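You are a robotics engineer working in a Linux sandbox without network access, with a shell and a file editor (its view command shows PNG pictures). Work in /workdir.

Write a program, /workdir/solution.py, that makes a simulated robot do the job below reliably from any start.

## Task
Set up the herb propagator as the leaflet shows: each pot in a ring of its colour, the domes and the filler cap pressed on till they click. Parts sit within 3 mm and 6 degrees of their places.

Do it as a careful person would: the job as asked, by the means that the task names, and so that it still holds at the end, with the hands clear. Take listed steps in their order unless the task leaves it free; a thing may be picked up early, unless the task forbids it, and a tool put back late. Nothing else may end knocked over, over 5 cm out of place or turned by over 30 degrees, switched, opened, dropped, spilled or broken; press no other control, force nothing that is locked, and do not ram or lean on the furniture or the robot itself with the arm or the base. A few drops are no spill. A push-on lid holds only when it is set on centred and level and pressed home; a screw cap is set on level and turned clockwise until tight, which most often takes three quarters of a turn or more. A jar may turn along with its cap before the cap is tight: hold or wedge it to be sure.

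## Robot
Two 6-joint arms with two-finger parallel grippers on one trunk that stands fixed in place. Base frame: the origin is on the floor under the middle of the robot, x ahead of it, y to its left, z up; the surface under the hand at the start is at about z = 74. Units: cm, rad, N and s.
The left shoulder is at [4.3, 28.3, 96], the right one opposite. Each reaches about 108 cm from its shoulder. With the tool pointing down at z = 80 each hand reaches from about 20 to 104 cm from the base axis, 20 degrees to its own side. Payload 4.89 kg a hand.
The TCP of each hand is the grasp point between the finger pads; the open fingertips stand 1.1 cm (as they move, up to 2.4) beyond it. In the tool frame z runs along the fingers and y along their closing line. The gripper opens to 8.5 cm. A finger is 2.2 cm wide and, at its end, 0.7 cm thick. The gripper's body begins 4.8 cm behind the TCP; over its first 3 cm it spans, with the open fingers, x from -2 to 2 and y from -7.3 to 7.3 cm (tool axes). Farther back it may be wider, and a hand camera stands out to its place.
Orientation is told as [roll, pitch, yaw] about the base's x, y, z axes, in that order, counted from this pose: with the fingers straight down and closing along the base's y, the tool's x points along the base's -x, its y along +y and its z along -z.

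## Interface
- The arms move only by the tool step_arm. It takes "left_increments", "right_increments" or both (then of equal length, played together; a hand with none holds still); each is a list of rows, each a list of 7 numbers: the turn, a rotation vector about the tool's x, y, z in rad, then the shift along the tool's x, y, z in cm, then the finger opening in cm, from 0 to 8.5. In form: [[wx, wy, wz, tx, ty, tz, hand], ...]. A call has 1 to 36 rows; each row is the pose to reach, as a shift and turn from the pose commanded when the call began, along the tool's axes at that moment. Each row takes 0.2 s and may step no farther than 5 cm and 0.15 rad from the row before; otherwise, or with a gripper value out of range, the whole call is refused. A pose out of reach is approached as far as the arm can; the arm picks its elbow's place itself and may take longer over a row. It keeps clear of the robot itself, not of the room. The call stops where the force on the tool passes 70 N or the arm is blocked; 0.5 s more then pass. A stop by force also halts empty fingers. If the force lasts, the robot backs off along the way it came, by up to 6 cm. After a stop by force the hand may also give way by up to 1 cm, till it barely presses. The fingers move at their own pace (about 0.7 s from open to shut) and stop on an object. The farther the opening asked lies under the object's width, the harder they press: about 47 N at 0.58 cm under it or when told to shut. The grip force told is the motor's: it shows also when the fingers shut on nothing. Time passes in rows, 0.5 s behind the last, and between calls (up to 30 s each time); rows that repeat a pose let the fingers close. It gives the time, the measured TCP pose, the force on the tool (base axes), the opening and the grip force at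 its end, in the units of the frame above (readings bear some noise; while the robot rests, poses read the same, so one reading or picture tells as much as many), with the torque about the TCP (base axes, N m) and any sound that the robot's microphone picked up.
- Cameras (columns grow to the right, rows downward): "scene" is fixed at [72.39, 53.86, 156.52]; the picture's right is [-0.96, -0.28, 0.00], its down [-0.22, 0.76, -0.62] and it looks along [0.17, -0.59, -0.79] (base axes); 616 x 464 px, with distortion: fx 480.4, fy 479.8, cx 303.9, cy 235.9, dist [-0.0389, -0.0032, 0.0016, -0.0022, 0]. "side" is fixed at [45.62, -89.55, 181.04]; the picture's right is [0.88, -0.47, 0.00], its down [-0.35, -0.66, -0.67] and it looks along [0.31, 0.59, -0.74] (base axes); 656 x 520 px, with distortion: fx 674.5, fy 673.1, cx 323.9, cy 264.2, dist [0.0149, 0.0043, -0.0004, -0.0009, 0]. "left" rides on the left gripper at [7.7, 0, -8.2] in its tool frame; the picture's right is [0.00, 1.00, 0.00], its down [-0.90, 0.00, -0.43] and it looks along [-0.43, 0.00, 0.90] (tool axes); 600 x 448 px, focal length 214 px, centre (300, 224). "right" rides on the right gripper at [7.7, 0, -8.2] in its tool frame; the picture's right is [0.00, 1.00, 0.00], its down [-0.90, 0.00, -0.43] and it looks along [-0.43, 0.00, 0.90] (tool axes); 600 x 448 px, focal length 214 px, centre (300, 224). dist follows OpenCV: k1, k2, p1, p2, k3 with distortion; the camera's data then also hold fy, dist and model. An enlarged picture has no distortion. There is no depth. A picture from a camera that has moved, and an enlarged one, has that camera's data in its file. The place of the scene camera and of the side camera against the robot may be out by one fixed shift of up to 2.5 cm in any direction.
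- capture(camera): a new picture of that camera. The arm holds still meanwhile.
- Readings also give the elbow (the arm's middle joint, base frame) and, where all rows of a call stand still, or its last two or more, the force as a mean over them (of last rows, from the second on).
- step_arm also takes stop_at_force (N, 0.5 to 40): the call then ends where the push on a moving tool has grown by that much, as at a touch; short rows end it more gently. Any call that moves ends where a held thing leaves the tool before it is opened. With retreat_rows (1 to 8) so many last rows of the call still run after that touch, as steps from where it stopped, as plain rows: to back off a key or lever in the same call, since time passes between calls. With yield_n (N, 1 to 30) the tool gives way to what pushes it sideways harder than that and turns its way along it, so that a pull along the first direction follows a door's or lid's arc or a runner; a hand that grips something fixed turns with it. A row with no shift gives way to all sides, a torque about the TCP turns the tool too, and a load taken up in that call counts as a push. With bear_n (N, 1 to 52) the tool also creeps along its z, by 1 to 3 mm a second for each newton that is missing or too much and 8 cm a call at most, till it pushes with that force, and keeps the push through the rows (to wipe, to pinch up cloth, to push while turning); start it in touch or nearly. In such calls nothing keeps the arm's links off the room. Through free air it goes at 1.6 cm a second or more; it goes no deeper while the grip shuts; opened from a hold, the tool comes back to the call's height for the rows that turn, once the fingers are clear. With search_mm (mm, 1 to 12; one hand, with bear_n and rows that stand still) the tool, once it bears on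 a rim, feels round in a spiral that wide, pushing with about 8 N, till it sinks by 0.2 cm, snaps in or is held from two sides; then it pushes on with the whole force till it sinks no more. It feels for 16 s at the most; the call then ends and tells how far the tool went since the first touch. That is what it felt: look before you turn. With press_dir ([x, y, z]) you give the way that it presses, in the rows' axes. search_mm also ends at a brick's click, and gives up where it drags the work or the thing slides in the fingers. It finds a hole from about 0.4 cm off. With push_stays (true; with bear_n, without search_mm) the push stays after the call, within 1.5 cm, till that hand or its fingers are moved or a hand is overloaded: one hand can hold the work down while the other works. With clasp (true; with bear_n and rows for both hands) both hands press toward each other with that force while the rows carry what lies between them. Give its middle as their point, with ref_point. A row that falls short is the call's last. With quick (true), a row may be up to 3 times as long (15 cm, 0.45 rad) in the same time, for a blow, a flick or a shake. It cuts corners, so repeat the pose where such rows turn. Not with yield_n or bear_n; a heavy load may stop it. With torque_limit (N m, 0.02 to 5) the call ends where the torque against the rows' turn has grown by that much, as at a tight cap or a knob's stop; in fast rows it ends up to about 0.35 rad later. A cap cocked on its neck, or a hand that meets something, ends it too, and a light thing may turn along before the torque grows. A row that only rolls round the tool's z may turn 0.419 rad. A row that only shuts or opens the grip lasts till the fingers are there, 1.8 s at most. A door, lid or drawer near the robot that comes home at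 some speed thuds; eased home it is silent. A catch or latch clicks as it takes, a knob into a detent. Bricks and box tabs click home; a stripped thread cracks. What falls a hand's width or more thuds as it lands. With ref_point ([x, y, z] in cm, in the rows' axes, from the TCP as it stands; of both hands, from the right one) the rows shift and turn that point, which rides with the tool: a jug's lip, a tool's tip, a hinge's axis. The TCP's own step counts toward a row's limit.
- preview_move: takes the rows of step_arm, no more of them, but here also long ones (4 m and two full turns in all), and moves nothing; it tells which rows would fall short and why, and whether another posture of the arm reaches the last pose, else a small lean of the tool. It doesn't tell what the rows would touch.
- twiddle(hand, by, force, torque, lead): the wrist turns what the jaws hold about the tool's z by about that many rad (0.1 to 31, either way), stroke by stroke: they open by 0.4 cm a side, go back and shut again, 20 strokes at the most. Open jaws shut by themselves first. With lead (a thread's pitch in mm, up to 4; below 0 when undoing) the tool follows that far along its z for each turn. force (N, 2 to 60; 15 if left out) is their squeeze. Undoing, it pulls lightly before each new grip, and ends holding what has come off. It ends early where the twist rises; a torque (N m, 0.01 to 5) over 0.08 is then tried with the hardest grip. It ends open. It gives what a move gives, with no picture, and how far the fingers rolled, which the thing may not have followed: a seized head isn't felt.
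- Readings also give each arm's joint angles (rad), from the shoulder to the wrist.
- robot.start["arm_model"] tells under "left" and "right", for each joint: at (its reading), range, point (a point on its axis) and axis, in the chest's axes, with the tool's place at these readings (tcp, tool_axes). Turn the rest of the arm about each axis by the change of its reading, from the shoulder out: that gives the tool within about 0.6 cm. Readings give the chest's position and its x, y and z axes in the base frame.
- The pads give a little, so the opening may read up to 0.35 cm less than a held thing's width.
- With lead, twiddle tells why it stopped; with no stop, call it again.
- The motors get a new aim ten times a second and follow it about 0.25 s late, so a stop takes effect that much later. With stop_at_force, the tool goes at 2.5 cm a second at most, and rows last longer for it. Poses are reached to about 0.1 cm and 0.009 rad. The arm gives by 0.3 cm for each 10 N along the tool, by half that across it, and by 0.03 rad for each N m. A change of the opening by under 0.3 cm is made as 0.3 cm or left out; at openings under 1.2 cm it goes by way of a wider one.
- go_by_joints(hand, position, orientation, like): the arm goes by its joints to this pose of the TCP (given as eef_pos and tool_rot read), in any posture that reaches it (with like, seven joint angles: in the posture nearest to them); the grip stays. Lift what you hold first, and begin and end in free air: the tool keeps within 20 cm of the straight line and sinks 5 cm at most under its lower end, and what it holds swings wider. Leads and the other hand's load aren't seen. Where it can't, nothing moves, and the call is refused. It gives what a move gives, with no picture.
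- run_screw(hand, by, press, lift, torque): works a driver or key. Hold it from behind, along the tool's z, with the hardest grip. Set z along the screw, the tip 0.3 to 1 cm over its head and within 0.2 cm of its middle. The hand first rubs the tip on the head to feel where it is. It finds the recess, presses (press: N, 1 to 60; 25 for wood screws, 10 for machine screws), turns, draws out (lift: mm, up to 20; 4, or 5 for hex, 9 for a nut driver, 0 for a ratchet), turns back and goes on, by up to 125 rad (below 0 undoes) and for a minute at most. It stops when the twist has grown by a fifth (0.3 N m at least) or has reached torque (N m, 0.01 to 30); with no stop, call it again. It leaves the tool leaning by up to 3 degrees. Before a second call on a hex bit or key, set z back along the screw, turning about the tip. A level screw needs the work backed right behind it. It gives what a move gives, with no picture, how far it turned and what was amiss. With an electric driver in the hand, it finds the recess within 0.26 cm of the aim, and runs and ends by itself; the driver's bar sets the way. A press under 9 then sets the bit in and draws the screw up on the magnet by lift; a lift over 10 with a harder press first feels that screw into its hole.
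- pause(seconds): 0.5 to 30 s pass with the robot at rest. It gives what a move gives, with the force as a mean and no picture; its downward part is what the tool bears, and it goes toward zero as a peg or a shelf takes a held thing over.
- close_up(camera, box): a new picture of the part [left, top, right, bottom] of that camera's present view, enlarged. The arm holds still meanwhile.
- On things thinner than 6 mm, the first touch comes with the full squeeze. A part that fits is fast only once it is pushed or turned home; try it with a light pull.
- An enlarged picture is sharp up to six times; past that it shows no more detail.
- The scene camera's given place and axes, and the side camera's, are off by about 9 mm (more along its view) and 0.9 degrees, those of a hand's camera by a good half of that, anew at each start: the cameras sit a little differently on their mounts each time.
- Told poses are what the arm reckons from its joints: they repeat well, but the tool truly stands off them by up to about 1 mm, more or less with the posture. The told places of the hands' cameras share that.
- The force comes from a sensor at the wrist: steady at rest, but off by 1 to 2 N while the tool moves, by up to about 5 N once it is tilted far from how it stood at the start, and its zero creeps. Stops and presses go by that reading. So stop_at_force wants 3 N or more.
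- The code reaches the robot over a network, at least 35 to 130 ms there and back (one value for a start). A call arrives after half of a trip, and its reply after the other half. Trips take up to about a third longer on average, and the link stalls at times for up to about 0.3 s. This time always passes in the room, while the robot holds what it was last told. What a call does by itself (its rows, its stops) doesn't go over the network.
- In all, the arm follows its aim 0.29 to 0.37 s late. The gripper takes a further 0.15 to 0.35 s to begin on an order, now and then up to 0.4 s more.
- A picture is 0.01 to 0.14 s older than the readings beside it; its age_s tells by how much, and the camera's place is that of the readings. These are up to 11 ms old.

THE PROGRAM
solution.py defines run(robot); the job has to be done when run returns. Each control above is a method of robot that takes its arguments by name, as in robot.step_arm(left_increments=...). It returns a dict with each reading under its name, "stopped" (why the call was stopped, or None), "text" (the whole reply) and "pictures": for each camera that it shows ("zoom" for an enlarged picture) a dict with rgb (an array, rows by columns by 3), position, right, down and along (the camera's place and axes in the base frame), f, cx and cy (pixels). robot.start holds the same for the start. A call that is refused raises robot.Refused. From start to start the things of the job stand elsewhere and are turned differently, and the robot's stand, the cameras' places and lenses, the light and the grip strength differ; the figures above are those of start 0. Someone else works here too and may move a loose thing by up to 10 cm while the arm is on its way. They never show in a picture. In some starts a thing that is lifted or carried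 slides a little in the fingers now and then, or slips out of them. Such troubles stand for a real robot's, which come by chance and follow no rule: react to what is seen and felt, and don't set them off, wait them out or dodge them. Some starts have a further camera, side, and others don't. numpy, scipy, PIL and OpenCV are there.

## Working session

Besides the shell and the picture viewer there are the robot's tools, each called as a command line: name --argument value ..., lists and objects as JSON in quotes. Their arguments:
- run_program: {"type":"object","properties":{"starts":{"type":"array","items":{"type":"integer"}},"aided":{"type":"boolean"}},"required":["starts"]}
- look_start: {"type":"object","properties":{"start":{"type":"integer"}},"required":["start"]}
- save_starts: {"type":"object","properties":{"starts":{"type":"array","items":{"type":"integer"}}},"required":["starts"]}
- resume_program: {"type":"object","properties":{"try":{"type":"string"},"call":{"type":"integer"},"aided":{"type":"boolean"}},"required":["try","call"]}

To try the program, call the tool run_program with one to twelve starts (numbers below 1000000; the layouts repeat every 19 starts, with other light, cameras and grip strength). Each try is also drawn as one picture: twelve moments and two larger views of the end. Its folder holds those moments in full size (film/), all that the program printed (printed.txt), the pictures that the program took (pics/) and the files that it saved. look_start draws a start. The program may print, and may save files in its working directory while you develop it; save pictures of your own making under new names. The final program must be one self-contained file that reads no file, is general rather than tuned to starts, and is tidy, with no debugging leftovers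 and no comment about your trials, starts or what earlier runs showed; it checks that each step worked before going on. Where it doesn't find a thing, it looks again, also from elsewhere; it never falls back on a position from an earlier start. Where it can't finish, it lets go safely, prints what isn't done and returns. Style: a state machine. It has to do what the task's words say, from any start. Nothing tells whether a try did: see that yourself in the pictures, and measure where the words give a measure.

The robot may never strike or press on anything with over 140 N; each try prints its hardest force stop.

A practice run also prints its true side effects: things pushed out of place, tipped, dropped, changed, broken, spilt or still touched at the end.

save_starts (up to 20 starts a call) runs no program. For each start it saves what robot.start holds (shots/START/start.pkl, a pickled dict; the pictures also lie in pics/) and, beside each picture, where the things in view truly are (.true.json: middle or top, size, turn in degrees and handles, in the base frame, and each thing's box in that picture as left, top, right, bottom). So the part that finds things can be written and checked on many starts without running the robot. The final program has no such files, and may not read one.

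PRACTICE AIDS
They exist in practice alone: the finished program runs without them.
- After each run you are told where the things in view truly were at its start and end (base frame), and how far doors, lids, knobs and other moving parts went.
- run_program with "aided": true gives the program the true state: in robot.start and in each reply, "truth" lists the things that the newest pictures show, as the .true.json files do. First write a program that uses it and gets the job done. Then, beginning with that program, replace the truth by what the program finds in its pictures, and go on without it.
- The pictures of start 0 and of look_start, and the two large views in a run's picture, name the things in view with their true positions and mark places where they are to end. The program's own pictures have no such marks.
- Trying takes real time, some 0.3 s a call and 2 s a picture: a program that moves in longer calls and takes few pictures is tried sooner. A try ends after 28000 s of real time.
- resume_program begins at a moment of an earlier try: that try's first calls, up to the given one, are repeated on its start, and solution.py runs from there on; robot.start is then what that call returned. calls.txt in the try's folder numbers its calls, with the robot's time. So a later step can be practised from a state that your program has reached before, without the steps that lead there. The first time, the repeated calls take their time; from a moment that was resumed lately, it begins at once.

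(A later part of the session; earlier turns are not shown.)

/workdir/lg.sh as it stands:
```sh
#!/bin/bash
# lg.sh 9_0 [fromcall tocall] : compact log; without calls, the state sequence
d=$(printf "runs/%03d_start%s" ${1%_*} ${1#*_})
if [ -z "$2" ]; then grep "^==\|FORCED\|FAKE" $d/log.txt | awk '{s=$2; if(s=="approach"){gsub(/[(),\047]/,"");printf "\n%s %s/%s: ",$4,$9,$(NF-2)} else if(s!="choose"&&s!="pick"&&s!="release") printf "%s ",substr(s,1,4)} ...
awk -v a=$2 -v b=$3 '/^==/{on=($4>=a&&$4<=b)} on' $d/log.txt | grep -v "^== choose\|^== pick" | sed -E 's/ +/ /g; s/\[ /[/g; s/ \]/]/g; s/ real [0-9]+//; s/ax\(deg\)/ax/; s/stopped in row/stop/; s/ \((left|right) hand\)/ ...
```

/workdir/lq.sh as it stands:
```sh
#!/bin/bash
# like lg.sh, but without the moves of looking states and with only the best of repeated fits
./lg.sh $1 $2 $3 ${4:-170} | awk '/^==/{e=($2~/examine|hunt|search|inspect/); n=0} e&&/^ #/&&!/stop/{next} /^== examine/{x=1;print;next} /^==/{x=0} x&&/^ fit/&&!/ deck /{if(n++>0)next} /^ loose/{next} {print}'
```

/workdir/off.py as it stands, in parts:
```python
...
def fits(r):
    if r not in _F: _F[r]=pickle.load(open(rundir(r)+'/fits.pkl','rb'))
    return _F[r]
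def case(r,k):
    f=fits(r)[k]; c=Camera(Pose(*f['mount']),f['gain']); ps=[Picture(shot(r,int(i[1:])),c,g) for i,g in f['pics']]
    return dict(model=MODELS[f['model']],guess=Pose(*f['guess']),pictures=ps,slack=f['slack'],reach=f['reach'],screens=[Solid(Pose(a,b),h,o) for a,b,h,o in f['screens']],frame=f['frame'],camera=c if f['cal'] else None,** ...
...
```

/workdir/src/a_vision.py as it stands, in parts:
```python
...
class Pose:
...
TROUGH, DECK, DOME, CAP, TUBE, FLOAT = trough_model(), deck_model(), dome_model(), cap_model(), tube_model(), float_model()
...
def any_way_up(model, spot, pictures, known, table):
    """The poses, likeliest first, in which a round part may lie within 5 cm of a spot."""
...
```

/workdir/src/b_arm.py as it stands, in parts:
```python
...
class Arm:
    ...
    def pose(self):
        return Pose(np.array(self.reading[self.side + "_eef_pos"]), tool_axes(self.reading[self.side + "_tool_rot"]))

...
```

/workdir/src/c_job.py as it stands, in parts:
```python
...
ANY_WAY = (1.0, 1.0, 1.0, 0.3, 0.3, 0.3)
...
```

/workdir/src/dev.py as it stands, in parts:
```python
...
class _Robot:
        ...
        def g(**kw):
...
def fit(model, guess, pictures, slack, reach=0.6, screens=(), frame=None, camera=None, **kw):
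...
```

```bash
cd /workdir && sed -n 330,662p src/a_vision.py
```

```text
    rim = lathe((2.39, 0.0), (2.39, 0.27))
    outlines = [Outline(lathe((0.64, 4.4), (0.64, 4.75), (0.6, 4.8)), "green", facing=ABOVE),
                Outline(rim, "green", None, (wall, top), HIGH, count=72, worth=0.15),
                Outline(rim, "any green", facing=LOW, count=72)]
    return Model("dome", outlines, [cylinder(2.45, 0, 3.0), top, knob], spot("green", 4.7, 0.62),
                 (0.65, 2.7), 4.85, 0.4, 0.6, 1.5, clicks=True, shy=0.7)


def cap_model():
    plug, head = cylinder(1.17, 0, 0.8), cylinder(1.6, 0.8, 2.4)
    outlines = [Outline(lathe((1.59, 0.8), (1.59, 2.1), (1.4, 2.4)), "blue", None, (plug,), (-0.6, 1), count=72),
                Outline(lathe((1.17, 0.0), (1.17, 0.8)), "blue", apart=(head,)),
                Outline(lathe((1.57, 0.8)), "blue", None, (plug,), (-1, -0.6)),
                Outline(lathe((1.15, 0.0)), "blue", "blue", facing=(-1, -0.6))]
    return Model("filler cap", outlines, [plug, head], spot("blue", 2.0, 1.5), (1.1, 2.35), 3.2,
                 depth=0.8, waist=1.3, clicks=True)


def tube_model():
    lower, flange, upper = cylinder(0.83, 0, 3.2), cylinder(1.25, 3.2, 3.65), cylinder(0.83, 3.65, 7.6)
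    outlines = [Outline(lathe((1.25, 3.2), (1.25, 3.7)), "green", apart=(upper,)),
                Outline(lathe((0.85, 3.65), (0.85, 7.6)), "glass", apart=(flange,)),
                Outline(lathe((0.85, 0.0), (0.85, 3.2)), "glass", apart=(flange, upper))]
    marks = Marks(3.5, 0.25, ring_of("green", 1.4, 1.05) + ring_of("green", -1, 2.6))
    return Model("gauge tube", outlines, [lower, flange, upper], marks, (5.4, 7.5), 1.65, depth=3.2, waist=1.6)


def float_model():
    shaft, tip = cylinder(0.5, 0, 7.9), cylinder(0.5, 7.9, 9.9)
    outlines = [Outline(lathe((0.48, 7.9), (0.48, 9.7), (0.36, 9.9)), "red"),
                Outline(lathe((0.48, 0.0), (0.48, 7.9)), "grey", apart=(tip,), count=72)]
    return Model("float", outlines, [shaft, tip], spot("red", 9.0, 0.5), (8.1, 9.75), 1.0, depth=7.8, waist=4.5)


TROUGH, DECK, DOME, CAP, TUBE, FLOAT = trough_model(), deck_model(), dome_model(), cap_model(), tube_model(), float_model()
POTS = {colour: pot_model(colour) for colour in ("orange", "yellow", "purple")}


# ---------------------------------------------------------------- pictures

HUES = {"orange": (21, 14, 0.42), "yellow": (53, 11, 0.42), "purple": (272, 28, 0.25), "blue": (214, 16, 0.5),
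        "green": (145, 27, 0.24), "any green": (124, 44, 0.22), "red": (357, 13, 0.48), "glass": (205, 28, 0.12)}
GAMMA = 2.2


def to_hsv(rgb):
    return cv2.cvtColor(np.ascontiguousarray(rgb, np.float32), cv2.COLOR_RGB2HSV)


def likeness(hsv, colour):
    """How well white-balanced pixels match a named colour, from 0 to 1."""
    hue, saturation, value = np.moveaxis(hsv, -1, 0)
    if colour == "pale":
        return ramp(saturation, 0.3, 0.15) * ramp(value, 0.35, 0.5)
    if colour == "grey":
        return ramp(saturation, 0.3, 0.15) * ramp(value, 0.25, 0.4)
    if colour == "soil":
        return ramp(value, 0.5, 0.38) * ramp(saturation, 0.68, 0.55)
    middle, spread, least = HUES[colour]
    off = np.abs((hue - middle + 180) % 360 - 180)
    return ramp(off, spread + 4, spread - 3) * ramp(saturation, least - 0.07, least + 0.07) * ramp(value, 0.07, 0.14)


def edge_likeness(inner, outer, outline):
    """How well pairs of pixels match the two sides of an outline."""
    a, b = to_hsv(inner), to_hsv(outer)
    if outline.inside == "darker":
        return ramp(a[..., 2] / (b[..., 2] + 1e-3), 0.9, 0.75) * likeness(b, outline.outside)
    if outline.inside == "lighter":
        return ramp(b[..., 2] / (a[..., 2] + 1e-3), 0.9, 0.75) * likeness(a, "pale")
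    if outline.inside in ("grey", "glass"):
        return likeness(a, outline.inside)
    beside = likeness(b, outline.outside) if outline.outside else 1 - likeness(b, outline.inside)
    return likeness(a, outline.inside) * beside


@dataclass
class Camera:
    """What has been learnt about a hand camera."""
    mount: Pose = field(default_factory=lambda: CAMERA_MOUNT)
    gain: np.ndarray = field(default_factory=lambda: np.ones(3, np.float32))
    calibrated: bool = False


class Picture:
    def __init__(self, shot, camera, gap):
        self.camera = camera
        self.pixels = shot["rgb"].astype(np.float32) / 255
        self.focal = shot["f"]
        self.centre = np.array([shot["cx"], shot["cy"]]) - 0.5
        self.size = np.array(self.pixels.shape[1::-1])
        told = Rotation.from_matrix(np.column_stack([shot["right"], shot["down"], shot["along"]])).as_matrix()
        self.tool = Pose(np.array(shot["position"], float), told) @ CAMERA_MOUNT.inverse()
        self.fingers = [solid.placed(self.tool) for solid in finger_solids(gap)]

    @property
    def eye(self):
        return self.tool @ self.camera.mount

    def project(self, points):
        p = self.eye.local(points)
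        depth = np.maximum(p[:, 2], 0.1)
        return self.centre + self.focal * p[:, :2] / depth[:, None], depth

    def sample(self, uv):
        uv = uv.astype(np.float32)
        return cv2.remap(self.pixels, uv[..., 0], uv[..., 1], cv2.INTER_LINEAR, borderMode=cv2.BORDER_REPLICATE) * self.camera.gain

    def shows(self, points, screens=()):
        uv, depth = self.project(points)
        seen = (depth > 1) & (uv > 3).all(1) & (uv < self.size - 4).all(1)
        eye = self.eye.at
        for solid in [*self.fingers, *screens]:
            seen[seen] = ~solid.crossed(eye, points[seen], 0.08)
        return seen


# ---------------------------------------------------------------- fitting outlines

@dataclass
class Edges:
    """Outline points (in the part's frame) with the edges that a picture shows for them."""
    picture: Picture
    points: np.ndarray
    normals: np.ndarray
    found: np.ndarray
    weights: np.ndarray
    outline: np.ndarray


def trace(picture, outline, pose):
    """Evenly spaced points of an outline as the picture sees it, with their outward normals."""
    uv, depth = picture.project(pose.point(outline.points))
    hull = cv2.convexHull(uv.astype(np.float32), returnPoints=False)[:, 0]
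    first, second = hull, np.roll(hull, -1)
    sides = uv[second] - uv[first]
    lengths = np.linalg.norm(sides, axis=1) + 1e-9
    ends = np.cumsum(lengths)
    along = (np.arange(outline.count) + 0.5) * ends[-1] / outline.count
    k = np.searchsorted(ends, along)
    share = 1 - (ends[k] - along) / lengths[k]
    share = share * depth[first[k]] / (share * depth[first[k]] + (1 - share) * depth[second[k]])
    points = outline.points[first[k]] * (1 - share[:, None]) + outline.points[second[k]] * share[:, None]
    normals = sides[k, ::-1] * [1, -1] / lengths[k, None]
    world, eye = pose.point(points), picture.eye.at
    keep = np.full(len(points), outline.facing[0] <= unit(eye - world.mean(0)) @ pose.axis <= outline.facing[1])
    for solid in outline.apart:
        keep &= ~solid.crossed(pose.local(eye), points, 0.03, beyond=True)
    if outline.side:
        rise = picture.project(world + 0.1 * pose.axis)[0] - picture.project(world)[0]
        keep &= outline.side * (rise * normals).sum(1) > 0
    return points[keep], normals[keep]


def find_edges(picture, uv, normals, outline, reach):
    """The best matching edge within reach (pixels) along each normal, and how well it matches."""
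    step = max(0.5, reach / 20)
    side = max(2, int(round(2.0 / step)))
    span = int(np.ceil(reach / step)) + side
    offsets = np.arange(-span, span + 1) * step
    line = uv[:, None] + offsets[None, :, None] * normals[:, None]
    across = (normals[:, ::-1] * [1, -1])[:, None]
    profile = sum(picture.sample(line + shift * across) for shift in (-1.2, 0, 1.2)) / 3
    inner, outer, middle = profile[:, :-2 * side], profile[:, 2 * side:], offsets[side:-side]
    contrast = np.linalg.norm(inner - outer, axis=2)
    match = edge_likeness(inner, outer, outline) * ramp(contrast, 0.03, 0.1)
    best = (match * np.sqrt(contrast) * np.exp(-0.5 * (middle / reach) ** 2)).argmax(1)
    rows, between, offset = np.arange(len(uv)), offsets[1:] - step / 2, middle[best]
    fall = np.maximum(-np.diff(np.einsum("nkc,nc->nk", profile ** GAMMA, (inner - outer)[rows, best])), 0) ** 2
    for _ in range(3):
        near = (fall + 1e-12) * np.exp(-0.5 * ((between - offset[:, None]) / (0.8 * side * step)) ** 2)
        offset = near @ between / near.sum(1)
    return uv + offset[:, None] * normals, match[rows, best]


def observe(picture, model, pose, reach, screens):
    traced = [trace(picture, outline, pose) for outline in model.outlines]
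    points, normals = np.vstack([t[0] for t in traced]), np.vstack([t[1] for t in traced])
    index = np.repeat(np.arange(len(traced)), [len(t[0]) for t in traced])
    seen = picture.shows(pose.point(points), screens)
    points, normals, index = points[seen], normals[seen], index[seen]
    uv, depth = picture.project(pose.point(points))
    weights = np.zeros(len(points))
    for k in np.unique(index):
        own = index == k
        pixels = np.clip(reach * picture.focal / depth[own].mean(), 2, 90)
        uv[own], weights[own] = find_edges(picture, uv[own], normals[own], model.outlines[k], pixels)
    return Edges(picture, points, normals, uv, weights, index)


def misfit(edges, pose):
    """Edge errors in pixels, their gradients by the points' places, and the points."""
    picture, world = edges.picture, pose.point(edges.points)
    uv, depth = picture.project(world)
    gradient = np.column_stack([picture.focal * edges.normals, -(edges.normals * (uv - picture.centre)).sum(1)])
    return ((uv - edges.found) * edges.normals).sum(1), gradient / depth[:, None] @ picture.eye.axes.T, world


@dataclass
class Fit:
    pose: Pose
    matched: np.ndarray
    seen: np.ndarray
    score: float


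def best_first(fits):
    return sorted(fits, key=lambda found: -found.score)


def fit(model, guess, pictures, slack, reach=0.6, screens=(), frame=None, camera=None):
    """Move a part from its guessed pose till its outlines lie on the pictures' edges.

    slack is the guess's uncertainty along and about the axes of frame. With a camera given,
    its place on the hand is fitted too.
    """
    frame = np.eye(3) if frame is None else frame
    pivot = np.array([0, 0, sum(model.band) / 2])
    sigma = np.r_[slack, [1.0, 1.0, 1.0, 0.02, 0.02, 0.02] if camera else []]
    change, pose, mount = np.zeros(len(sigma)), guess, camera.mount if camera else None
    reaches = [reach] + [r for r in (1.0, 0.6, 0.35, 0.2, 0.12) if r < reach]
    for reach in reaches:
        views = [observe(picture, model, pose, reach, screens) for picture in pictures]
        for _ in range(4):
            normal, pull = np.diag(sigma ** -2.0), change / sigma ** 2
            for edges in views:
                error, gradient, world = misfit(edges, pose)
                columns = [gradient @ frame, np.cross(world - pose.point(pivot), gradient) @ frame]
                if camera:
                    tool, eye = edges.picture.tool, edges.picture.eye
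                    columns += [-gradient @ tool.axes, -np.cross(world - eye.at, gradient) @ tool.axes]
                jacobian = np.hstack(columns)
                scale = np.maximum(0.6, 0.25 * reach * np.linalg.norm(gradient, axis=1))
                weight = edges.weights / (1 + (error / scale) ** 2) / (3 * scale ** 2)
                normal += jacobian.T @ (jacobian * weight[:, None])
                pull += jacobian.T @ (error * weight)
            change -= np.linalg.solve(normal, pull)
            axes = turn(frame @ change[3:6]) @ guess.axes
            pose = Pose(guess.point(pivot) + frame @ change[:3] - axes @ pivot, axes)
            if camera:
                camera.mount = Pose(mount.at + change[6:9], turn(change[9:]) @ mount.axes)
    matched, seen = np.zeros((2, len(model.outlines)))
    for picture in pictures:
        edges = observe(picture, model, pose, 0.15, screens)
        error, gradient, _ = misfit(edges, pose)
        close = np.abs(error) < np.maximum(1.2, 0.07 * np.linalg.norm(gradient, axis=1))
        np.add.at(matched, edges.outline, close & (edges.weights > 0.3))
        np.add.at(seen, edges.outline, 1)
    worth = np.array([outline.worth for outline in model.outlines])
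    return Fit(pose, matched, seen, matched @ worth / (seen @ worth + 6))


# ---------------------------------------------------------------- finding parts

CELL = 0.25
WORK_AREA = np.stack(np.meshgrid(np.arange(56, 118, CELL), np.arange(-72, 72, CELL), indexing="ij"), -1)


def top_view(picture, height):
    """The work area's colours, were everything at the given height."""
    points = np.dstack([WORK_AREA, np.full(WORK_AREA.shape[:2], height)])
    uv, depth = picture.project(points.reshape(-1, 3))
    inside = (depth > 1) & (uv > 0).all(1) & (uv < picture.size).all(1)
    view = picture.sample(np.clip(uv, 0, 2000).reshape(WORK_AREA.shape))
    return to_hsv(view), inside.reshape(view.shape[:2])


def sightings(model, picture, height, count):
    """The poses, likeliest first, at which an upright part with its origin at that height may be."""
    marks = model.marks
    hsv, inside = top_view(picture, height + marks.height)
    maps = {colour: cv2.GaussianBlur(likeness(hsv, colour) * inside, (0, 0), marks.blur / CELL)
            for colour in {point[0] for point in marks.points}}
    best, best_yaw = np.zeros((2, *inside.shape), np.float32)
    for yaw in marks.yaws:
        sums, axes = dict.fromkeys(maps, 0), turn(yaw * UP)[:2, :2]
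        for colour, weight, x, y in marks.points:
            sums[colour] += weight * np.roll(maps[colour], -np.round(axes @ [x, y] / CELL).astype(int), (0, 1))
        score = np.clip(list(sums.values()), 0, 1.5).prod(0) ** (1 / len(sums))
        best_yaw[score > best] = yaw
        best = np.maximum(best, score)
    peaks = np.argwhere((best > 0.25) & (best == ndimage.maximum_filter(best, 11)))
    peaks = sorted(map(tuple, peaks), key=lambda cell: -best[cell])[:count]
    return [place(*WORK_AREA[cell], height, best_yaw[cell]) for cell in peaks]


def white_gain(picture, deck=None):
    """Gains that make the deck's white neutral or, till the deck is found, the palest things in view."""
    if deck is None:
        darkest = picture.pixels.min(2)
        white = picture.pixels[darkest >= np.percentile(darkest, 97)]
    else:
        points = deck.point([[x, y, 0] for x in (-13.6, -6.6, 8.6, 9.6, 13.6) for y in (-6.4, -5.8, -0.4, 0.4, 5.8, 6.4)])
        white = picture.sample(picture.project(points[picture.shows(points)])[0][None])[0] / picture.camera.gain
    return (0.92 / np.median(white, axis=0)).astype(np.float32)


def strays(model, picture, points, known):
    """Which points of a grid the picture shows in the part's colour, with no known solid in line."""
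    flat = points.reshape(-1, 3)
    uv, depth = picture.project(flat)
    hsv = to_hsv(picture.sample(np.clip(uv, 0, 2000).reshape(len(points), -1, 2)))
    hit = (likeness(hsv, model.colour).ravel() > 0.5) & (depth > 1) & (uv > 0).all(1) & (uv < picture.size).all(1)
    for solid in known:
        hit[hit] = ~solid.crossed(picture.eye.at, flat[hit], 0.4, beyond=True)
    return hit.reshape(points.shape[:-1]).astype(np.float32)


def stray_spots(model, picture, height, known):
    """Where a fallen part may lie, each with the share of the view there that has its colour."""
    points = np.dstack([WORK_AREA, np.full(WORK_AREA.shape[:2], height)])
    cover = cv2.GaussianBlur(strays(model, picture, points, known), (0, 0), 1.5 / CELL)
    peaks = np.argwhere((cover > 0.025) & (cover == ndimage.maximum_filter(cover, 25)))
    return [(cover[cell], points[cell]) for cell in map(tuple, peaks)]


def any_way_up(model, spot, pictures, known, table):
    """The poses, likeliest first, in which a round part may lie within 5 cm of a spot."""
    span, heights = np.arange(-9, 9, CELL), np.arange(-4, 15, CELL)
    grid = np.stack(np.meshgrid(spot[0] + span, spot[1] + span, table + heights, indexing="ij"), -1)
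    votes = ndimage.gaussian_filter(sum(strays(model, picture, grid, known) for picture in pictures), 1.0)
    cells = np.arange(votes.size).reshape(votes.shape)[16:-16:2, 16:-16:2, 16:-16:2].ravel()
    middles, strides = grid.reshape(-1, 3)[cells], np.array(votes.strides) // votes.itemsize
    coloured = np.vstack([outline.points[::6] for outline in model.outlines if outline.inside == model.colour])
    middle, edges, guesses = coloured.mean(0), model.edges, []
    for lean in np.radians(np.arange(0, 181, 18)):
        for heading in np.linspace(0, 2 * np.pi, int(1 + 19 * np.sin(lean)), endpoint=False):
            axes = turn(heading * UP) @ turn([0, lean, 0])
            offsets = np.round((coloured - middle) @ axes.T / CELL).astype(int) @ strides
            score = votes.ravel()[cells[:, None] + offsets].mean(1)
            score *= middles[:, 2] + ((edges - middle) @ axes[2]).min() > table - 1.0
            guesses.append((score.max(), Pose(middles[score.argmax()] - axes @ middle, axes)))
    return [pose for _, pose in sorted(guesses, key=lambda guess: -guess[0])]
```

```bash
cd /workdir && ./lq.sh 27_40 228 345 | head -120
```

```text
 FAKE MOVE dome [-5.11 1.71 0.]
== approach call 228 t 389 ('dome', 'on the pot in the back orange ring', 0)
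 grip right cost 1.49 pick [0 0.6 2.88] put [0. 0.6 -2.92] [71.03 -30.43 74.3] lean 0 
 #229 395s r 11rows [69.84 -30.14 84.52] [0. 0.6 2.88] F [-0.2, -0.2, -0.7] gap 6.12 0.0 
 fit132 dome p99 s0.81 [76.05 -14.9 74.3] d [0.05 0.1 0.] ax [0. 0.] [46 7 0]/[48 28 0] ERR [-0.05 0. -0.1] tilt 0 
 fit133 dome p99 s0.83 [83.75 -32.07 74.3] d [0 -0.07 0.] ax [0 0.] [48 1 0]/[48 26 0] ERR [0.05 0.03 -0.1] tilt 0 
 fit134 dome p99 s0.86 [76.09 -23.49 74.3] d [0.09 0.01 0.] ax [0 0] [48 4 0]/[48 16 0] ERR [-0.01 0.01 -0.1] tilt 0 
 fit135 dome p99 s0.89 [76.13 -32.11 74.3] d [0.13 -0.11 0.] ax [0. 0] [48 0 0]/[48 0 0] ERR [-7.57 -0.01 -0.1] tilt 0 
== approach call 230 t 395 ('dome', 'on the pot in the back orange ring', 0)
 grip right cost 1.49 pick [0 0.6 2.88] put [0. 0.6 -2.92] [71.03 -30.43 74.3] lean 0 
 #231 399s r 2rows [69.84 -30.13 85.14] [0. 0.6 2.88] F [-0.2, 0.3, -1.0] gap 6.12 0.0 
 #232 400s r 4rows [69.84 -30.1 84.45] [0. 0.6 2.88] F [-0.4, 0.9, 0.1] gap 6.12 0.1 
 fit136 dome p101 s0.00 [71.03 -30.43 74.3] d [0. 0. 0.] ax [0 0.] [0 0 0]/[48 0 0] ERR [-5.07 -6.93 -0.1] tilt 0 
== give_up_grip call 234 t 400 ('dome', 'on the pot in the back orange ring', 0)
== approach call 234 t 400 ('dome', 'on the pot in the back orange ring', 0)
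 grip right cost 1.64 pick [0. 0.6 2.01] put [0. 0.6 -2.92] [76.13 -32.11 74.3] lean 0 
 #235 404s r 2rows [69.81 -30.12 85.13] [0. 0.6 2.88] F [0.2, 0.7, -1.0] gap 6.12 0.0 
 #236 407s r 13rows [75.66 -31.04 84.42] [-0.01 0.6 2.] F [-0.2, 0.8, 0.3] gap 6.12 0.2 
 fit137 dome p103 s0.89 [76.07 -32.13 74.49] d [-0.06 -0.03 0.19] ax [0. 0] [48 0 0]/[48 0 0] ERR [-7.63 -0.03 0.09] tilt 0 
== grasp call 238 t 407 ('dome', 'on the pot in the back orange ring', 0)
 #239 412s r 19rows [75.54 -31.04 77.55] [0. 0.6 2.01] F [-0.3, 0.4, -0.2] gap 6.12 0.0 
 fit138 dome p104 s0.89 [76.1 -32.15 74.5] d [0.03 -0.02 0.01] ax [0. 0] [48 0 0]/[48 0 0] ERR [-7.6 -0.05 0.1] tilt 0 
 #241 413s r 1rows [75.54 -31.03 77.58] [0.01 0.6 2.01] F [0.1, 0.4, 0.6] gap 4.76 11.3 
== carry call 241 t 413 ('dome', 'on the pot in the back orange ring', 1)
 #242 415s r 5rows [75.52 -31.06 86.03] [0.01 0.6 2.01] F [0.2, -0.2, -1.6] gap 4.76 11.1 
 #243 417s r 8rows [79.83 -10.84 85.16] [0.17 0.53 2.1] F [-1.0, 0.3, -0.1] gap 4.76 10.9 
 #244 418s r 1rows [79.83 -10.86 85.15] [0.17 0.53 2.1] F [-0.5, 0.3, -0.1] gap 6.39 0.1 
 FORCED DROP dome
== lost call 244 t 418 ('dome', 'on the pot in the back orange ring', 1)
 #245 420s r 3rows [79.81 -10.88 89.21] [0.18 0.53 2.1] F [-0.4, 0.3, -0.6] gap 6.39 0.0 
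== hunt call 245 t 420 ('dome', 'on the pot in the back orange ring', 1)
 fit139 dome p109 s0.93 [83.7 -15.37 74.3] d [0.04 -0.4 0.] ax [0. 0] [96 0 0]/[96 11 0] ERR [0. 0.03 -0.1] tilt 0 
 fit140 dome p109 s0.88 [83.8 -23.51 74.3] d [0.09 0.07 0.] ax [0. 0] [76 7 0]/[76 38 0] ERR [0.1 -0.01 -0.1] tilt 0 
 fit141 dome p109 s0.92 [76.06 -14.98 74.3] d [0.01 -0.08 0.] ax [0. 0.] [66 0 0]/[66 0 0] ERR [0.06 0.02 -0.1] tilt 0 
 fit142 dome p109 s0.85 [76.17 -23.55 74.3] d [0.08 -0.07 0.] ax [0. 0.] [48 3 0]/[48 20 0] ERR [0.07 -0.05 -0.1] tilt 0 
== examine call 252 t 429 ('dome', 'on the pot in the back orange ring', 1)
 clues [('dome', [89.0, -13.0, 76.5])]
 fit143 dome p112 s0.29 [87.19 -12.59 77.64] d [-0.22 -0.26 0.26] ax [32.2 -47.3] [0 0 58]/[0 0 191] ERR [4.84 0.82 0.77] tilt 0 
== approach call 258 t 438 ('dome', 'on the pot in the back orange ring', 1)
 grip right cost 1.48 pick [0 0.5 -2.71] put [0. 0.5 -2.39] [76.09 -23.49 74.3] lean 0 
 #259 446s r 5rows [75.14 -23.97 84.37] [0. 0.5 -2.7] F [-0.1, 0.1, -0.1] gap 6.21 0.0 
 fit151 dome p113 s0.84 [75.99 -14.94 74.3] d [-0.01 0.06 0.] ax [0. 0] [48 0 0]/[48 19 0] ERR [-0.01 0.06 -0.1] tilt 0 
 fit152 dome p114 s0.89 [76.14 -23.54 74.48] d [0.04 -0.05 0.18] ax [0 0] [48 0 0]/[48 0 0] ERR [0.04 -0.04 0.08] tilt 0 
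== grasp call 261 t 446 ('dome', 'on the pot in the back orange ring', 1)
 #262 451s r 19rows [75.27 -23.95 77.59] [0. 0.5 -2.71] F [-0.1, 0.5, -0.3] gap 6.21 0.0 
 fit153 dome p115 s0.89 [76.13 -23.51 74.48] d [-0.01 0.03 0] ax [0 0] [48 0 0]/[48 0 0] ERR [0.03 -0.01 0.08] tilt 0 
 #264 453s r 1rows [75.27 -23.95 77.49] [-0.01 0.5 -2.71] F [0.6, 0.4, 0.3] gap 4.76 11.4 
== carry call 264 t 453 ('dome', 'on the pot in the back orange ring', 2)
 #265 455s r 5rows [75.2 -23.86 86.54] [0 0.49 -2.71] F [0.1, 0.3, -0.5] gap 4.76 11.3 
 #266 459s r 13rows [86.25 16.33 85.22] [-0.01 0.5 -2.4] F [-0.4, 0.3, -0.4] gap 4.91 18.0 
== align call 266 t 459 ('dome', 'on the pot in the back orange ring', 2)
 fit154 deck p116 s0.91 [82.96 6.82 77.77] d [0.08 0.01 -0.03] ax [0. 0.] yaw -92.02 ERR [0.06 -0.08 0.02] tilt 0 yaw -92.0 
 fit155 dome p117 s0.89 [86.99 16.99 82.19] d [0.02 -0.01 0.01] ax [-0.3 -0.1] [48 0 0]/[48 0 0] ERR [0.08 -0.02 0.09] tilt 0 
== insert call 268 t 459 ('dome', 'on the pot in the back orange ring', 2)
 #269 461s r 7rows [86.21 16.37 83.31] [0 0.5 -2.4] F [0.5, 0.6, 0.3] gap 4.91 18.3 
 #270 462s r 1rows [86.22 16.37 83.31] [0 0.5 -2.39] F [0.2, 0.4, 0.3] gap 6.12 0.1 
 #271 464s r 4rows [86.2 16.35 89.45] [0 0.5 -2.39] F [0.1, 0.2, -0.4] gap 6.12 0.0 
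== check call 271 t 464 ('dome', 'on the pot in the back orange ring', 2)
 fit156 deck p118 s0.95 [82.97 6.82 77.79] d [0.02 0. -0.01] ax [0 0.] yaw -92.02 ERR [0.07 -0.08 0.04] tilt 0 yaw -92.0 
 fit157 dome p119 s0.89 [86.98 17.02 79.72] d [0.02 0.01 0.13] ax [0 0] [48 0 0]/[48 0 0] ERR [-0.02 0.02 0.02] tilt 0 
== press call 273 t 464 ('dome', 'on the pot in the back orange ring', 2)
 #274 466s r 2rows [86.51 16.54 89.04] [0. 0.6 -2.36] F [0.6, 0.4, -0.1] gap 0.0 33.0 
 #275 467s r 1rows [86.51 16.54 89.04] [0. 0.6 -2.36] F [0.1, 0.4, -0.2] gap 0.0 33.4 
 #276 470s r 10rows [86.52 16.54 87.09] [0. 0.61 -2.35] F [-1.3, -1.2, 19.1] gap 0.0 33.6 
 #277 471s r 3rows [86.49 16.5 87.06] [0.01 0.62 -2.35] F [-0.7, 0.8, 30.1] gap 0.0 33.1 
 #278 472s r 3rows [86.49 16.51 86.97] [0.01 0.63 -2.35] F [-4.3, -2.4, 39.2] gap 0.0 32.5 ['heard: snap']
 #279 474s r 7rows [86.53 16.6 88.97] [0. 0.6 -2.35] F [0.0, -0.5, -0.7] gap 0.0 32.9 
== check_others call 279 t 474 ('dome', 'on the pot in the back orange ring', 3)
 fit158 deck p120 s0.89 [82.97 6.85 77.78] d [0. 0.03 -0.01] ax [0 0.] yaw -92.06 ERR [0.07 -0.05 0.03] tilt 0 yaw -92.0 
 fit159 filler cap p120 s0.00 [78.96 -4.87 77.05] d [0. 0. 0.] ax [0. 0.] [0 0 0 0]/[0 0 0 0] ERR [0.16 -0.06 0.05] tilt 0 
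 fit160 orange pot p120 s0.18 [80.49 17.66 74.85] d [0.71 0.33 -0.01] ax [0 0.] [0 6 0 0 0]/[0 6 0 7 1] ERR [0.69 0.36 0.05] tilt 0 
 fit161 yellow pot p120 s0.00 [86.74 9.53 74.87] d [0. 0. 0.] ax [0 0.] [0 0 0 0 0]/[0 0 0 0 0] ERR [0.03 0.03 0.07] tilt 0 
 fit162 yellow pot p120 s0.00 [79.56 9.76 74.9] d [0. 0. 0.] ax [-0.2 0.1] [0 0 0 0 0]/[0 0 0 0 0] ERR [0.05 -0.03 0.1] tilt 0 
 fit163 purple pot p120 s0.00 [86.41 1.86 74.9] d [0. 0. 0.] ax [0.2 0] [0 0 0 0 0]/[0 0 0 0 0] ERR [0.12 -0.04 0.1] tilt 0 
 fit164 purple pot p120 s0.00 [79.23 2.11 74.88] d [0. 0. 0.] ax [0 0] [0 0 0 0 0]/[0 0 0 0 0] ERR [0.13 0.01 0.08] tilt 0 
 fit165 dome p120 s0.00 [86.99 17.04 79.71] d [0. 0. 0.] ax [0 0] [0 0 0]/[0 0 0] ERR [-0.01 0.04 0.11] tilt 0 
== search call 280 t 474 None
 fit166 dome p123 s0.54 [86.91 -12.98 74.3] d [-0.09 0.27 0.] ax [0. 0] [31 2 0]/[48 30 0] ERR [3.21 2.42 -0.1] tilt 0 
== hunt call 321 t 560 None
== examine call 334 t 567 None
 clues [('dome', [89.2, -13.2, 76.5])]
 fit167 dome p147 s0.31 [87.09 -12.59 77.74] d [-0.17 -0.22 0.3] ax [32.5 -47.1] [0 0 59]/[0 0 187] ERR [4.76 0.83 0.83] tilt 0 
== approach call 340 t 576 ('dome', 'on the pot in the back yellow ring', 0)
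 grip right cost 1.31 pick [0 0.4 -2.53] put [0. 0.4 -2.3] [75.99 -14.94 74.3] lean 0 
 #341 585s r 4rows [75.3 -15.44 84.37] [0. 0.4 -2.53] F [-0.1, 0.3, 0.1] gap 6.12 0.1 
 fit175 dome p149 s0.89 [76.05 -14.95 74.48] d [0.06 -0.01 0.18] ax [0 0] [48 0 0]/[48 0 0] ERR [0.05 0.05 0.08] tilt 0 
== grasp call 343 t 585 ('dome', 'on the pot in the back yellow ring', 0)
 #344 590s r 19rows [75.43 -15.39 77.61] [0. 0.4 -2.53] F [-0.1, 0.5, -0.1] gap 6.12 0.0 
 fit176 dome p150 s0.89 [76.09 -14.94 74.46] d [0.04 0.02 -0.02] ax [0 0] [48 0 0]/[48 0 0] ERR [0.09 0.06 0.06] tilt 0 
 #346 592s r 1rows [75.43 -15.4 77.63] [0. 0.4 -2.53] F [-0.1, 0.7, 0.2] gap 4.73 9.0 
```

```bash
cd /workdir && cat sf.py off.py; python sf.py 27_40 143 p110 p111 p112; python - <<'E'
exec(open('/workdir/off.py').read())
f=fits('27_40')[143]
for t in f['truth']: print(t['name'],t['centre'],t['tilt'])
E
```

```text
# sf.py run k k k ... : refit and draw fits;  pN shows a plain picture
exec(open('/workdir/off.py').read())
ims=[]
for k in sys.argv[1:]:
    if '_' in k: r=k; continue
    if k[0]=='p': im=shot(r,int(k[1:]))['rgb']
    else:
        c=case(r,int(k)); f=fit(**c); print(k,c['model'].name,round(f.score,2),f.pose.at,np.degrees(f.pose.axis[:2]).round(1),f.matched,f.seen)
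        im=draw(c['pictures'][-1],[(c['model'],f.pose)],c['screens'])
    cv2.putText(im,k,(5,20),0,.7,(255,0,255),2); ims.append(im)
mont(ims,min(3,len(ims)))
exec(open('/workdir/src/a_vision.py').read()+open('/workdir/src/b_arm.py').read()+open('/workdir/src/c_job.py').read())
import pickle,glob,time,json,sys,os
def tool_angles(axes): return Rotation.from_matrix(axes @ TOOL_DOWN).as_euler("xyz")
np.set_printoptions(precision=3,suppress=True,linewidth=190)
MODELS={m.name:m for m in [TROUGH,DECK,DOME,CAP,TUBE,FLOAT,*POTS.values()]}
def lp(f,cam,h):
    d=pickle.load(open(f,'rb')); return Picture(d,cam,d['read'][h+'_finger_gap'])
def rundir(r): return glob.glob(f'/workdir/runs/{int(str(r).split("_")[0]):03d}_start{str(r).split("_")[1]}')[0]
def picfiles(r): return [f for f in sorted(glob.glob(rundir(r)+'/pics/*.png'),key=lambda f:int(os.path.basename(f).split('_')[0])) if not os.path.basename(f).startswith('000')]
def shot(r,i):
    f=picfiles(r)[i]; d=json.load(open(f[:-4]+'.json')); d['rgb']=cv2.imread(f)[...,::-1].copy(); return d
_F={}
def fits(r):
    if r not in _F: _F[r]=pickle.load(open(rundir(r)+'/fits.pkl','rb'))
    return _F[r]
def case(r,k):
    f=fits(r)[k]; c=Camera(Pose(*f['mount']),f['gain']); ps=[Picture(shot(r,int(i[1:])),c,g) for i,g in f['pics']]
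    return dict(model=MODELS[f['model']],guess=Pose(*f['guess']),pictures=ps,slack=f['slack'],reach=f['reach'],screens=[Solid(Pose(a,b),h,o) for a,b,h,o in f['screens']],frame=f['frame'],camera=c if f['cal'] else None,**f.get('kw',{}))
def draw(pic,items,screens=(),reach=.15,crop=None):
    im=np.clip(pic.pixels*pic.camera.gain*255,0,255).astype(np.uint8).copy()
    for m,pose in items:
        e=observe(pic,m,pose,reach,screens); uv=pic.project(pose.point(e.points))[0]
        for p,q,w in zip(uv,e.found,e.weights):
            cv2.circle(im,tuple(np.round(p*8).astype(int).tolist()),9,(0,255,255) if w>.3 else (255,0,0),-1,cv2.LINE_AA,3)
            if w>.3 and np.linalg.norm(p-q)>1.2: cv2.circle(im,tuple(np.round(q*8).astype(int).tolist()),8,(255,0,255),-1,cv2.LINE_AA,3)
    return im
def mont(ims,cols,out='/workdir/v/a.png'):
    ims=list(ims)+[np.zeros_like(ims[0])]*(-len(ims)%cols)
    cv2.imwrite(out,np.vstack([np.hstack(ims[i:i+cols]) for i in range(0,len(ims),cols)])[...,::-1])
143 dome 0.29 [ 87.193 -12.595  77.636] [ 32.2 -47.3] [ 0.  0. 58.] [  0.   0. 191.]
propagator trough [82.8, 6.8, 76.1] 0
gauge tube [83.0, 30.6, 78.2] 0
red-tipped float [76.0, 30.5, 79.3] 0
pot deck [82.9, 6.9, 78.8] 0
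orange basil pot [86.9, 17.0, 77.5] 0
orange basil pot [79.7, 17.3, 77.5] 0
yellow parsley pot [86.7, 9.5, 77.5] 0
yellow parsley pot [79.5, 9.8, 77.5] 0
purple chive pot [79.1, 2.1, 77.5] 0
purple chive pot [86.3, 1.8, 77.5] 0
clear dome [83.7, -15.4, 76.8] 0
clear dome [83.7, -23.5, 76.8] 0
blue filler cap [78.8, -4.8, 78.2] 0
clear dome [83.7, -32.1, 76.8] 0
clear dome [76.0, -15.0, 76.8] 0
clear dome [76.1, -23.5, 76.8] 0
```

View /workdir/v/a.png

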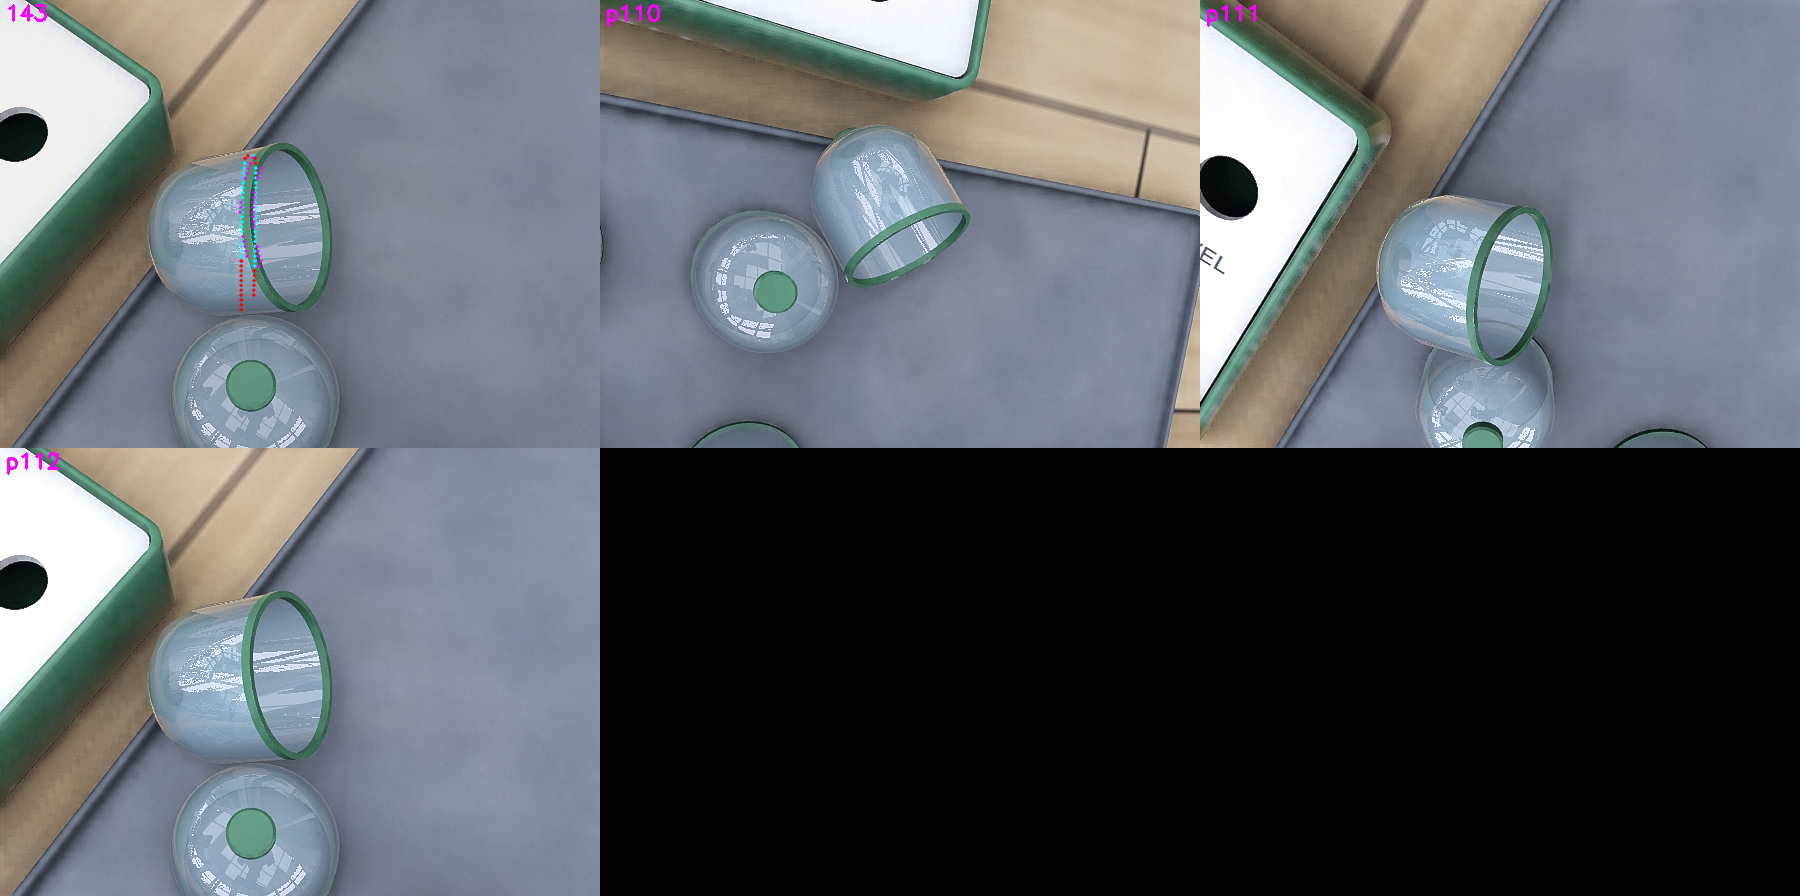

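```bash
cd /workdir && cat h6.py; python - <<'E'
exec(open('/workdir/off.py').read())
r='27_40'
for k in range(143,151):
    f=fits(r)[k]; P=Pose(*f['pose']); G=Pose(*f['guess']); print(k,round(f['score'],2),P.at,P.axis,'guess',G.at,G.axis)
c=case(r,143); pics=c['pictures']; known=c['screens']
spot=np.array([89.0,-13.0,76.5])
for kn in (known,[]):
    t=time.time(); g=any_way_up(DOME,spot,pics,kn,74.0); print(time.time()-t)
    for p in g[:8]:
        f=fit(DOME,p,pics,ANY_WAY,1.5,known); print(p.at,p.axis,'->',round(f.score,2),f.pose.at,f.pose.axis,f.matched,f.seen)
E
```

```text
exec(open('off.py').read())
# h6.py: refit logged cases with the present models
for a in sys.argv[1:]:
    if '_' in a: r=a; continue
    k=int(a); c=case(r,k); f=fits(r)[k]; b=fit(**c); print(r,k,f['state'],f['model'],'old %.2f new %.2f'%(f['score'],b.score),'lean %.0f'%np.degrees(b.pose.lean),b.matched,b.seen,(b.pose.at-f['pose'][0]).round(2))
143 0.29 [ 87.193 -12.595  77.636] [ 0.563 -0.826 -0.028] guess [ 87.412 -12.336  77.372] [ 0.534 -0.841 -0.086]
144 0.28 [ 87.867 -12.587  74.306] [0.339 0.035 0.94 ] guess [ 87.738 -12.599  74.538] [0.342 0.035 0.939]
145 0.31 [ 89.056 -13.839  74.895] [-0.006  0.301  0.953] guess [ 89.076 -13.699  74.925] [-0.026  0.267  0.963]
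146 0.16 [ 86.252 -12.247  76.271] [ 0.822 -0.09   0.562] guess [ 85.958 -12.144  75.875] [ 0.856 -0.11   0.505]
147 0.28 [ 89.292 -13.302  74.124] [0.016 0.192 0.981] guess [ 89.219 -13.069  74.008] [0.04  0.143 0.989]
148 0.3 [ 88.908 -10.423  74.46 ] [ 0.103 -0.44   0.892] guess [ 89.169 -10.734  74.292] [ 0.049 -0.369  0.928]
149 0.27 [ 88.005 -16.119  77.15 ] [0.229 0.846 0.481] guess [ 88.005 -16.119  77.15 ] [0.229 0.846 0.481]
150 0.28 [ 91.153 -12.915  74.291] [-0.38   0.106  0.919] guess [ 90.98  -12.486  74.136] [-0.337  0.015  0.941]
0.4053623676300049
[ 92.172 -17.801  75.5  ] [-0.588  0.809  0.   ] -> 0.11 [ 92.172 -17.801  75.5  ] [-0.588  0.809  0.   ] [33.  0.  0.] [144.  35. 144.]
[ 92.332 -17.49   76.879] [-0.644  0.7   -0.309] -> 0.0 [ 92.332 -17.49   76.879] [-0.644  0.7   -0.309] [0. 0. 0.] [  0.   0. 216.]
[ 93.301 -16.672  76.   ] [-0.809  0.588  0.   ] -> 0.08 [ 93.301 -16.672  76.   ] [-0.809  0.588  0.   ] [15.  0.  0.] [96. 70. 72.]
[ 86.828 -10.199  75.5  ] [ 0.588 -0.809  0.   ] -> 0.06 [85.952 -9.229 75.198] [ 0.66  -0.733  0.166] [8. 0. 6.] [ 96.  24. 124.]
[ 86.621 -10.295  75.5  ] [ 0.309 -0.951  0.   ] -> 0.02 [ 86.621 -10.295  75.5  ] [ 0.309 -0.951  0.   ] [6. 0. 0.] [ 48.   0. 216.]
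[ 89.879 -16.705  79.   ] [-0.309  0.951  0.   ] -> 0.05 [ 89.879 -16.705  79.   ] [-0.309  0.951  0.   ] [16.  0.  0.] [ 96.   0. 216.]
[ 90.587 -18.477  77.379] [-0.382  0.871 -0.309] -> 0.0 [ 90.587 -18.477  77.379] [-0.382  0.871 -0.309] [0. 0. 0.] [  0.   0. 216.]
[ 87.021 -15.764  77.121] [0.52  0.796 0.309] -> 0.12 [ 87.98  -16.401  78.582] [0.416 0.906 0.077] [21.  0.  4.] [ 48.  35. 144.]
0.28243350982666016
[ 89.379 -12.205  76.5  ] [-0.309  0.951  0.   ] -> 0.27 [ 89.308 -12.163  77.711] [-0.305  0.951 -0.06 ] [ 0.  0. 60.] [  0.   0. 216.]
[ 88.723 -12.196  75.621] [-0.079  0.948  0.309] -> 0.27 [ 88.434 -12.46   76.376] [-0.262  0.965 -0.028] [ 0.  0. 59.] [  0.   0. 216.]
[ 88.    -12.344  76.5  ] [0. 1. 0.] -> 0.28 [ 87.89  -12.681  77.471] [-0.337  0.939 -0.066] [ 0.  0. 60.] [  0.   0. 208.]
[ 86.836 -12.122  75.621] [0.233 0.922 0.309] -> 0.21 [ 87.559 -12.444  77.352] [-0.454  0.882  0.126] [ 0.  0. 52.] [ 43.   0. 204.]
[ 86.621 -12.205  76.5  ] [0.309 0.951 0.   ] -> 0.27 [ 87.018 -12.935  77.481] [-0.453  0.89   0.049] [ 0.  0. 49.] [  0.   0. 177.]
[ 89.587 -11.977  75.621] [-0.382  0.871  0.309] -> 0.18 [ 89.949 -11.282  76.099] [-0.476  0.853  0.216] [ 0.  8. 26.] [  0.  36. 144.]
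[ 89.672 -11.301  76.   ] [-0.588  0.809  0.   ] -> 0.28 [ 89.147 -12.226  77.59 ] [-0.31   0.949 -0.059] [ 0.  0. 62.] [  0.   0. 216.]
[ 88.723 -11.696  76.379] [-0.079  0.948 -0.309] -> 0.27 [ 89.11  -12.299  77.029] [-0.273  0.958 -0.082] [ 0.  0. 59.] [  0.   0. 216.]
```

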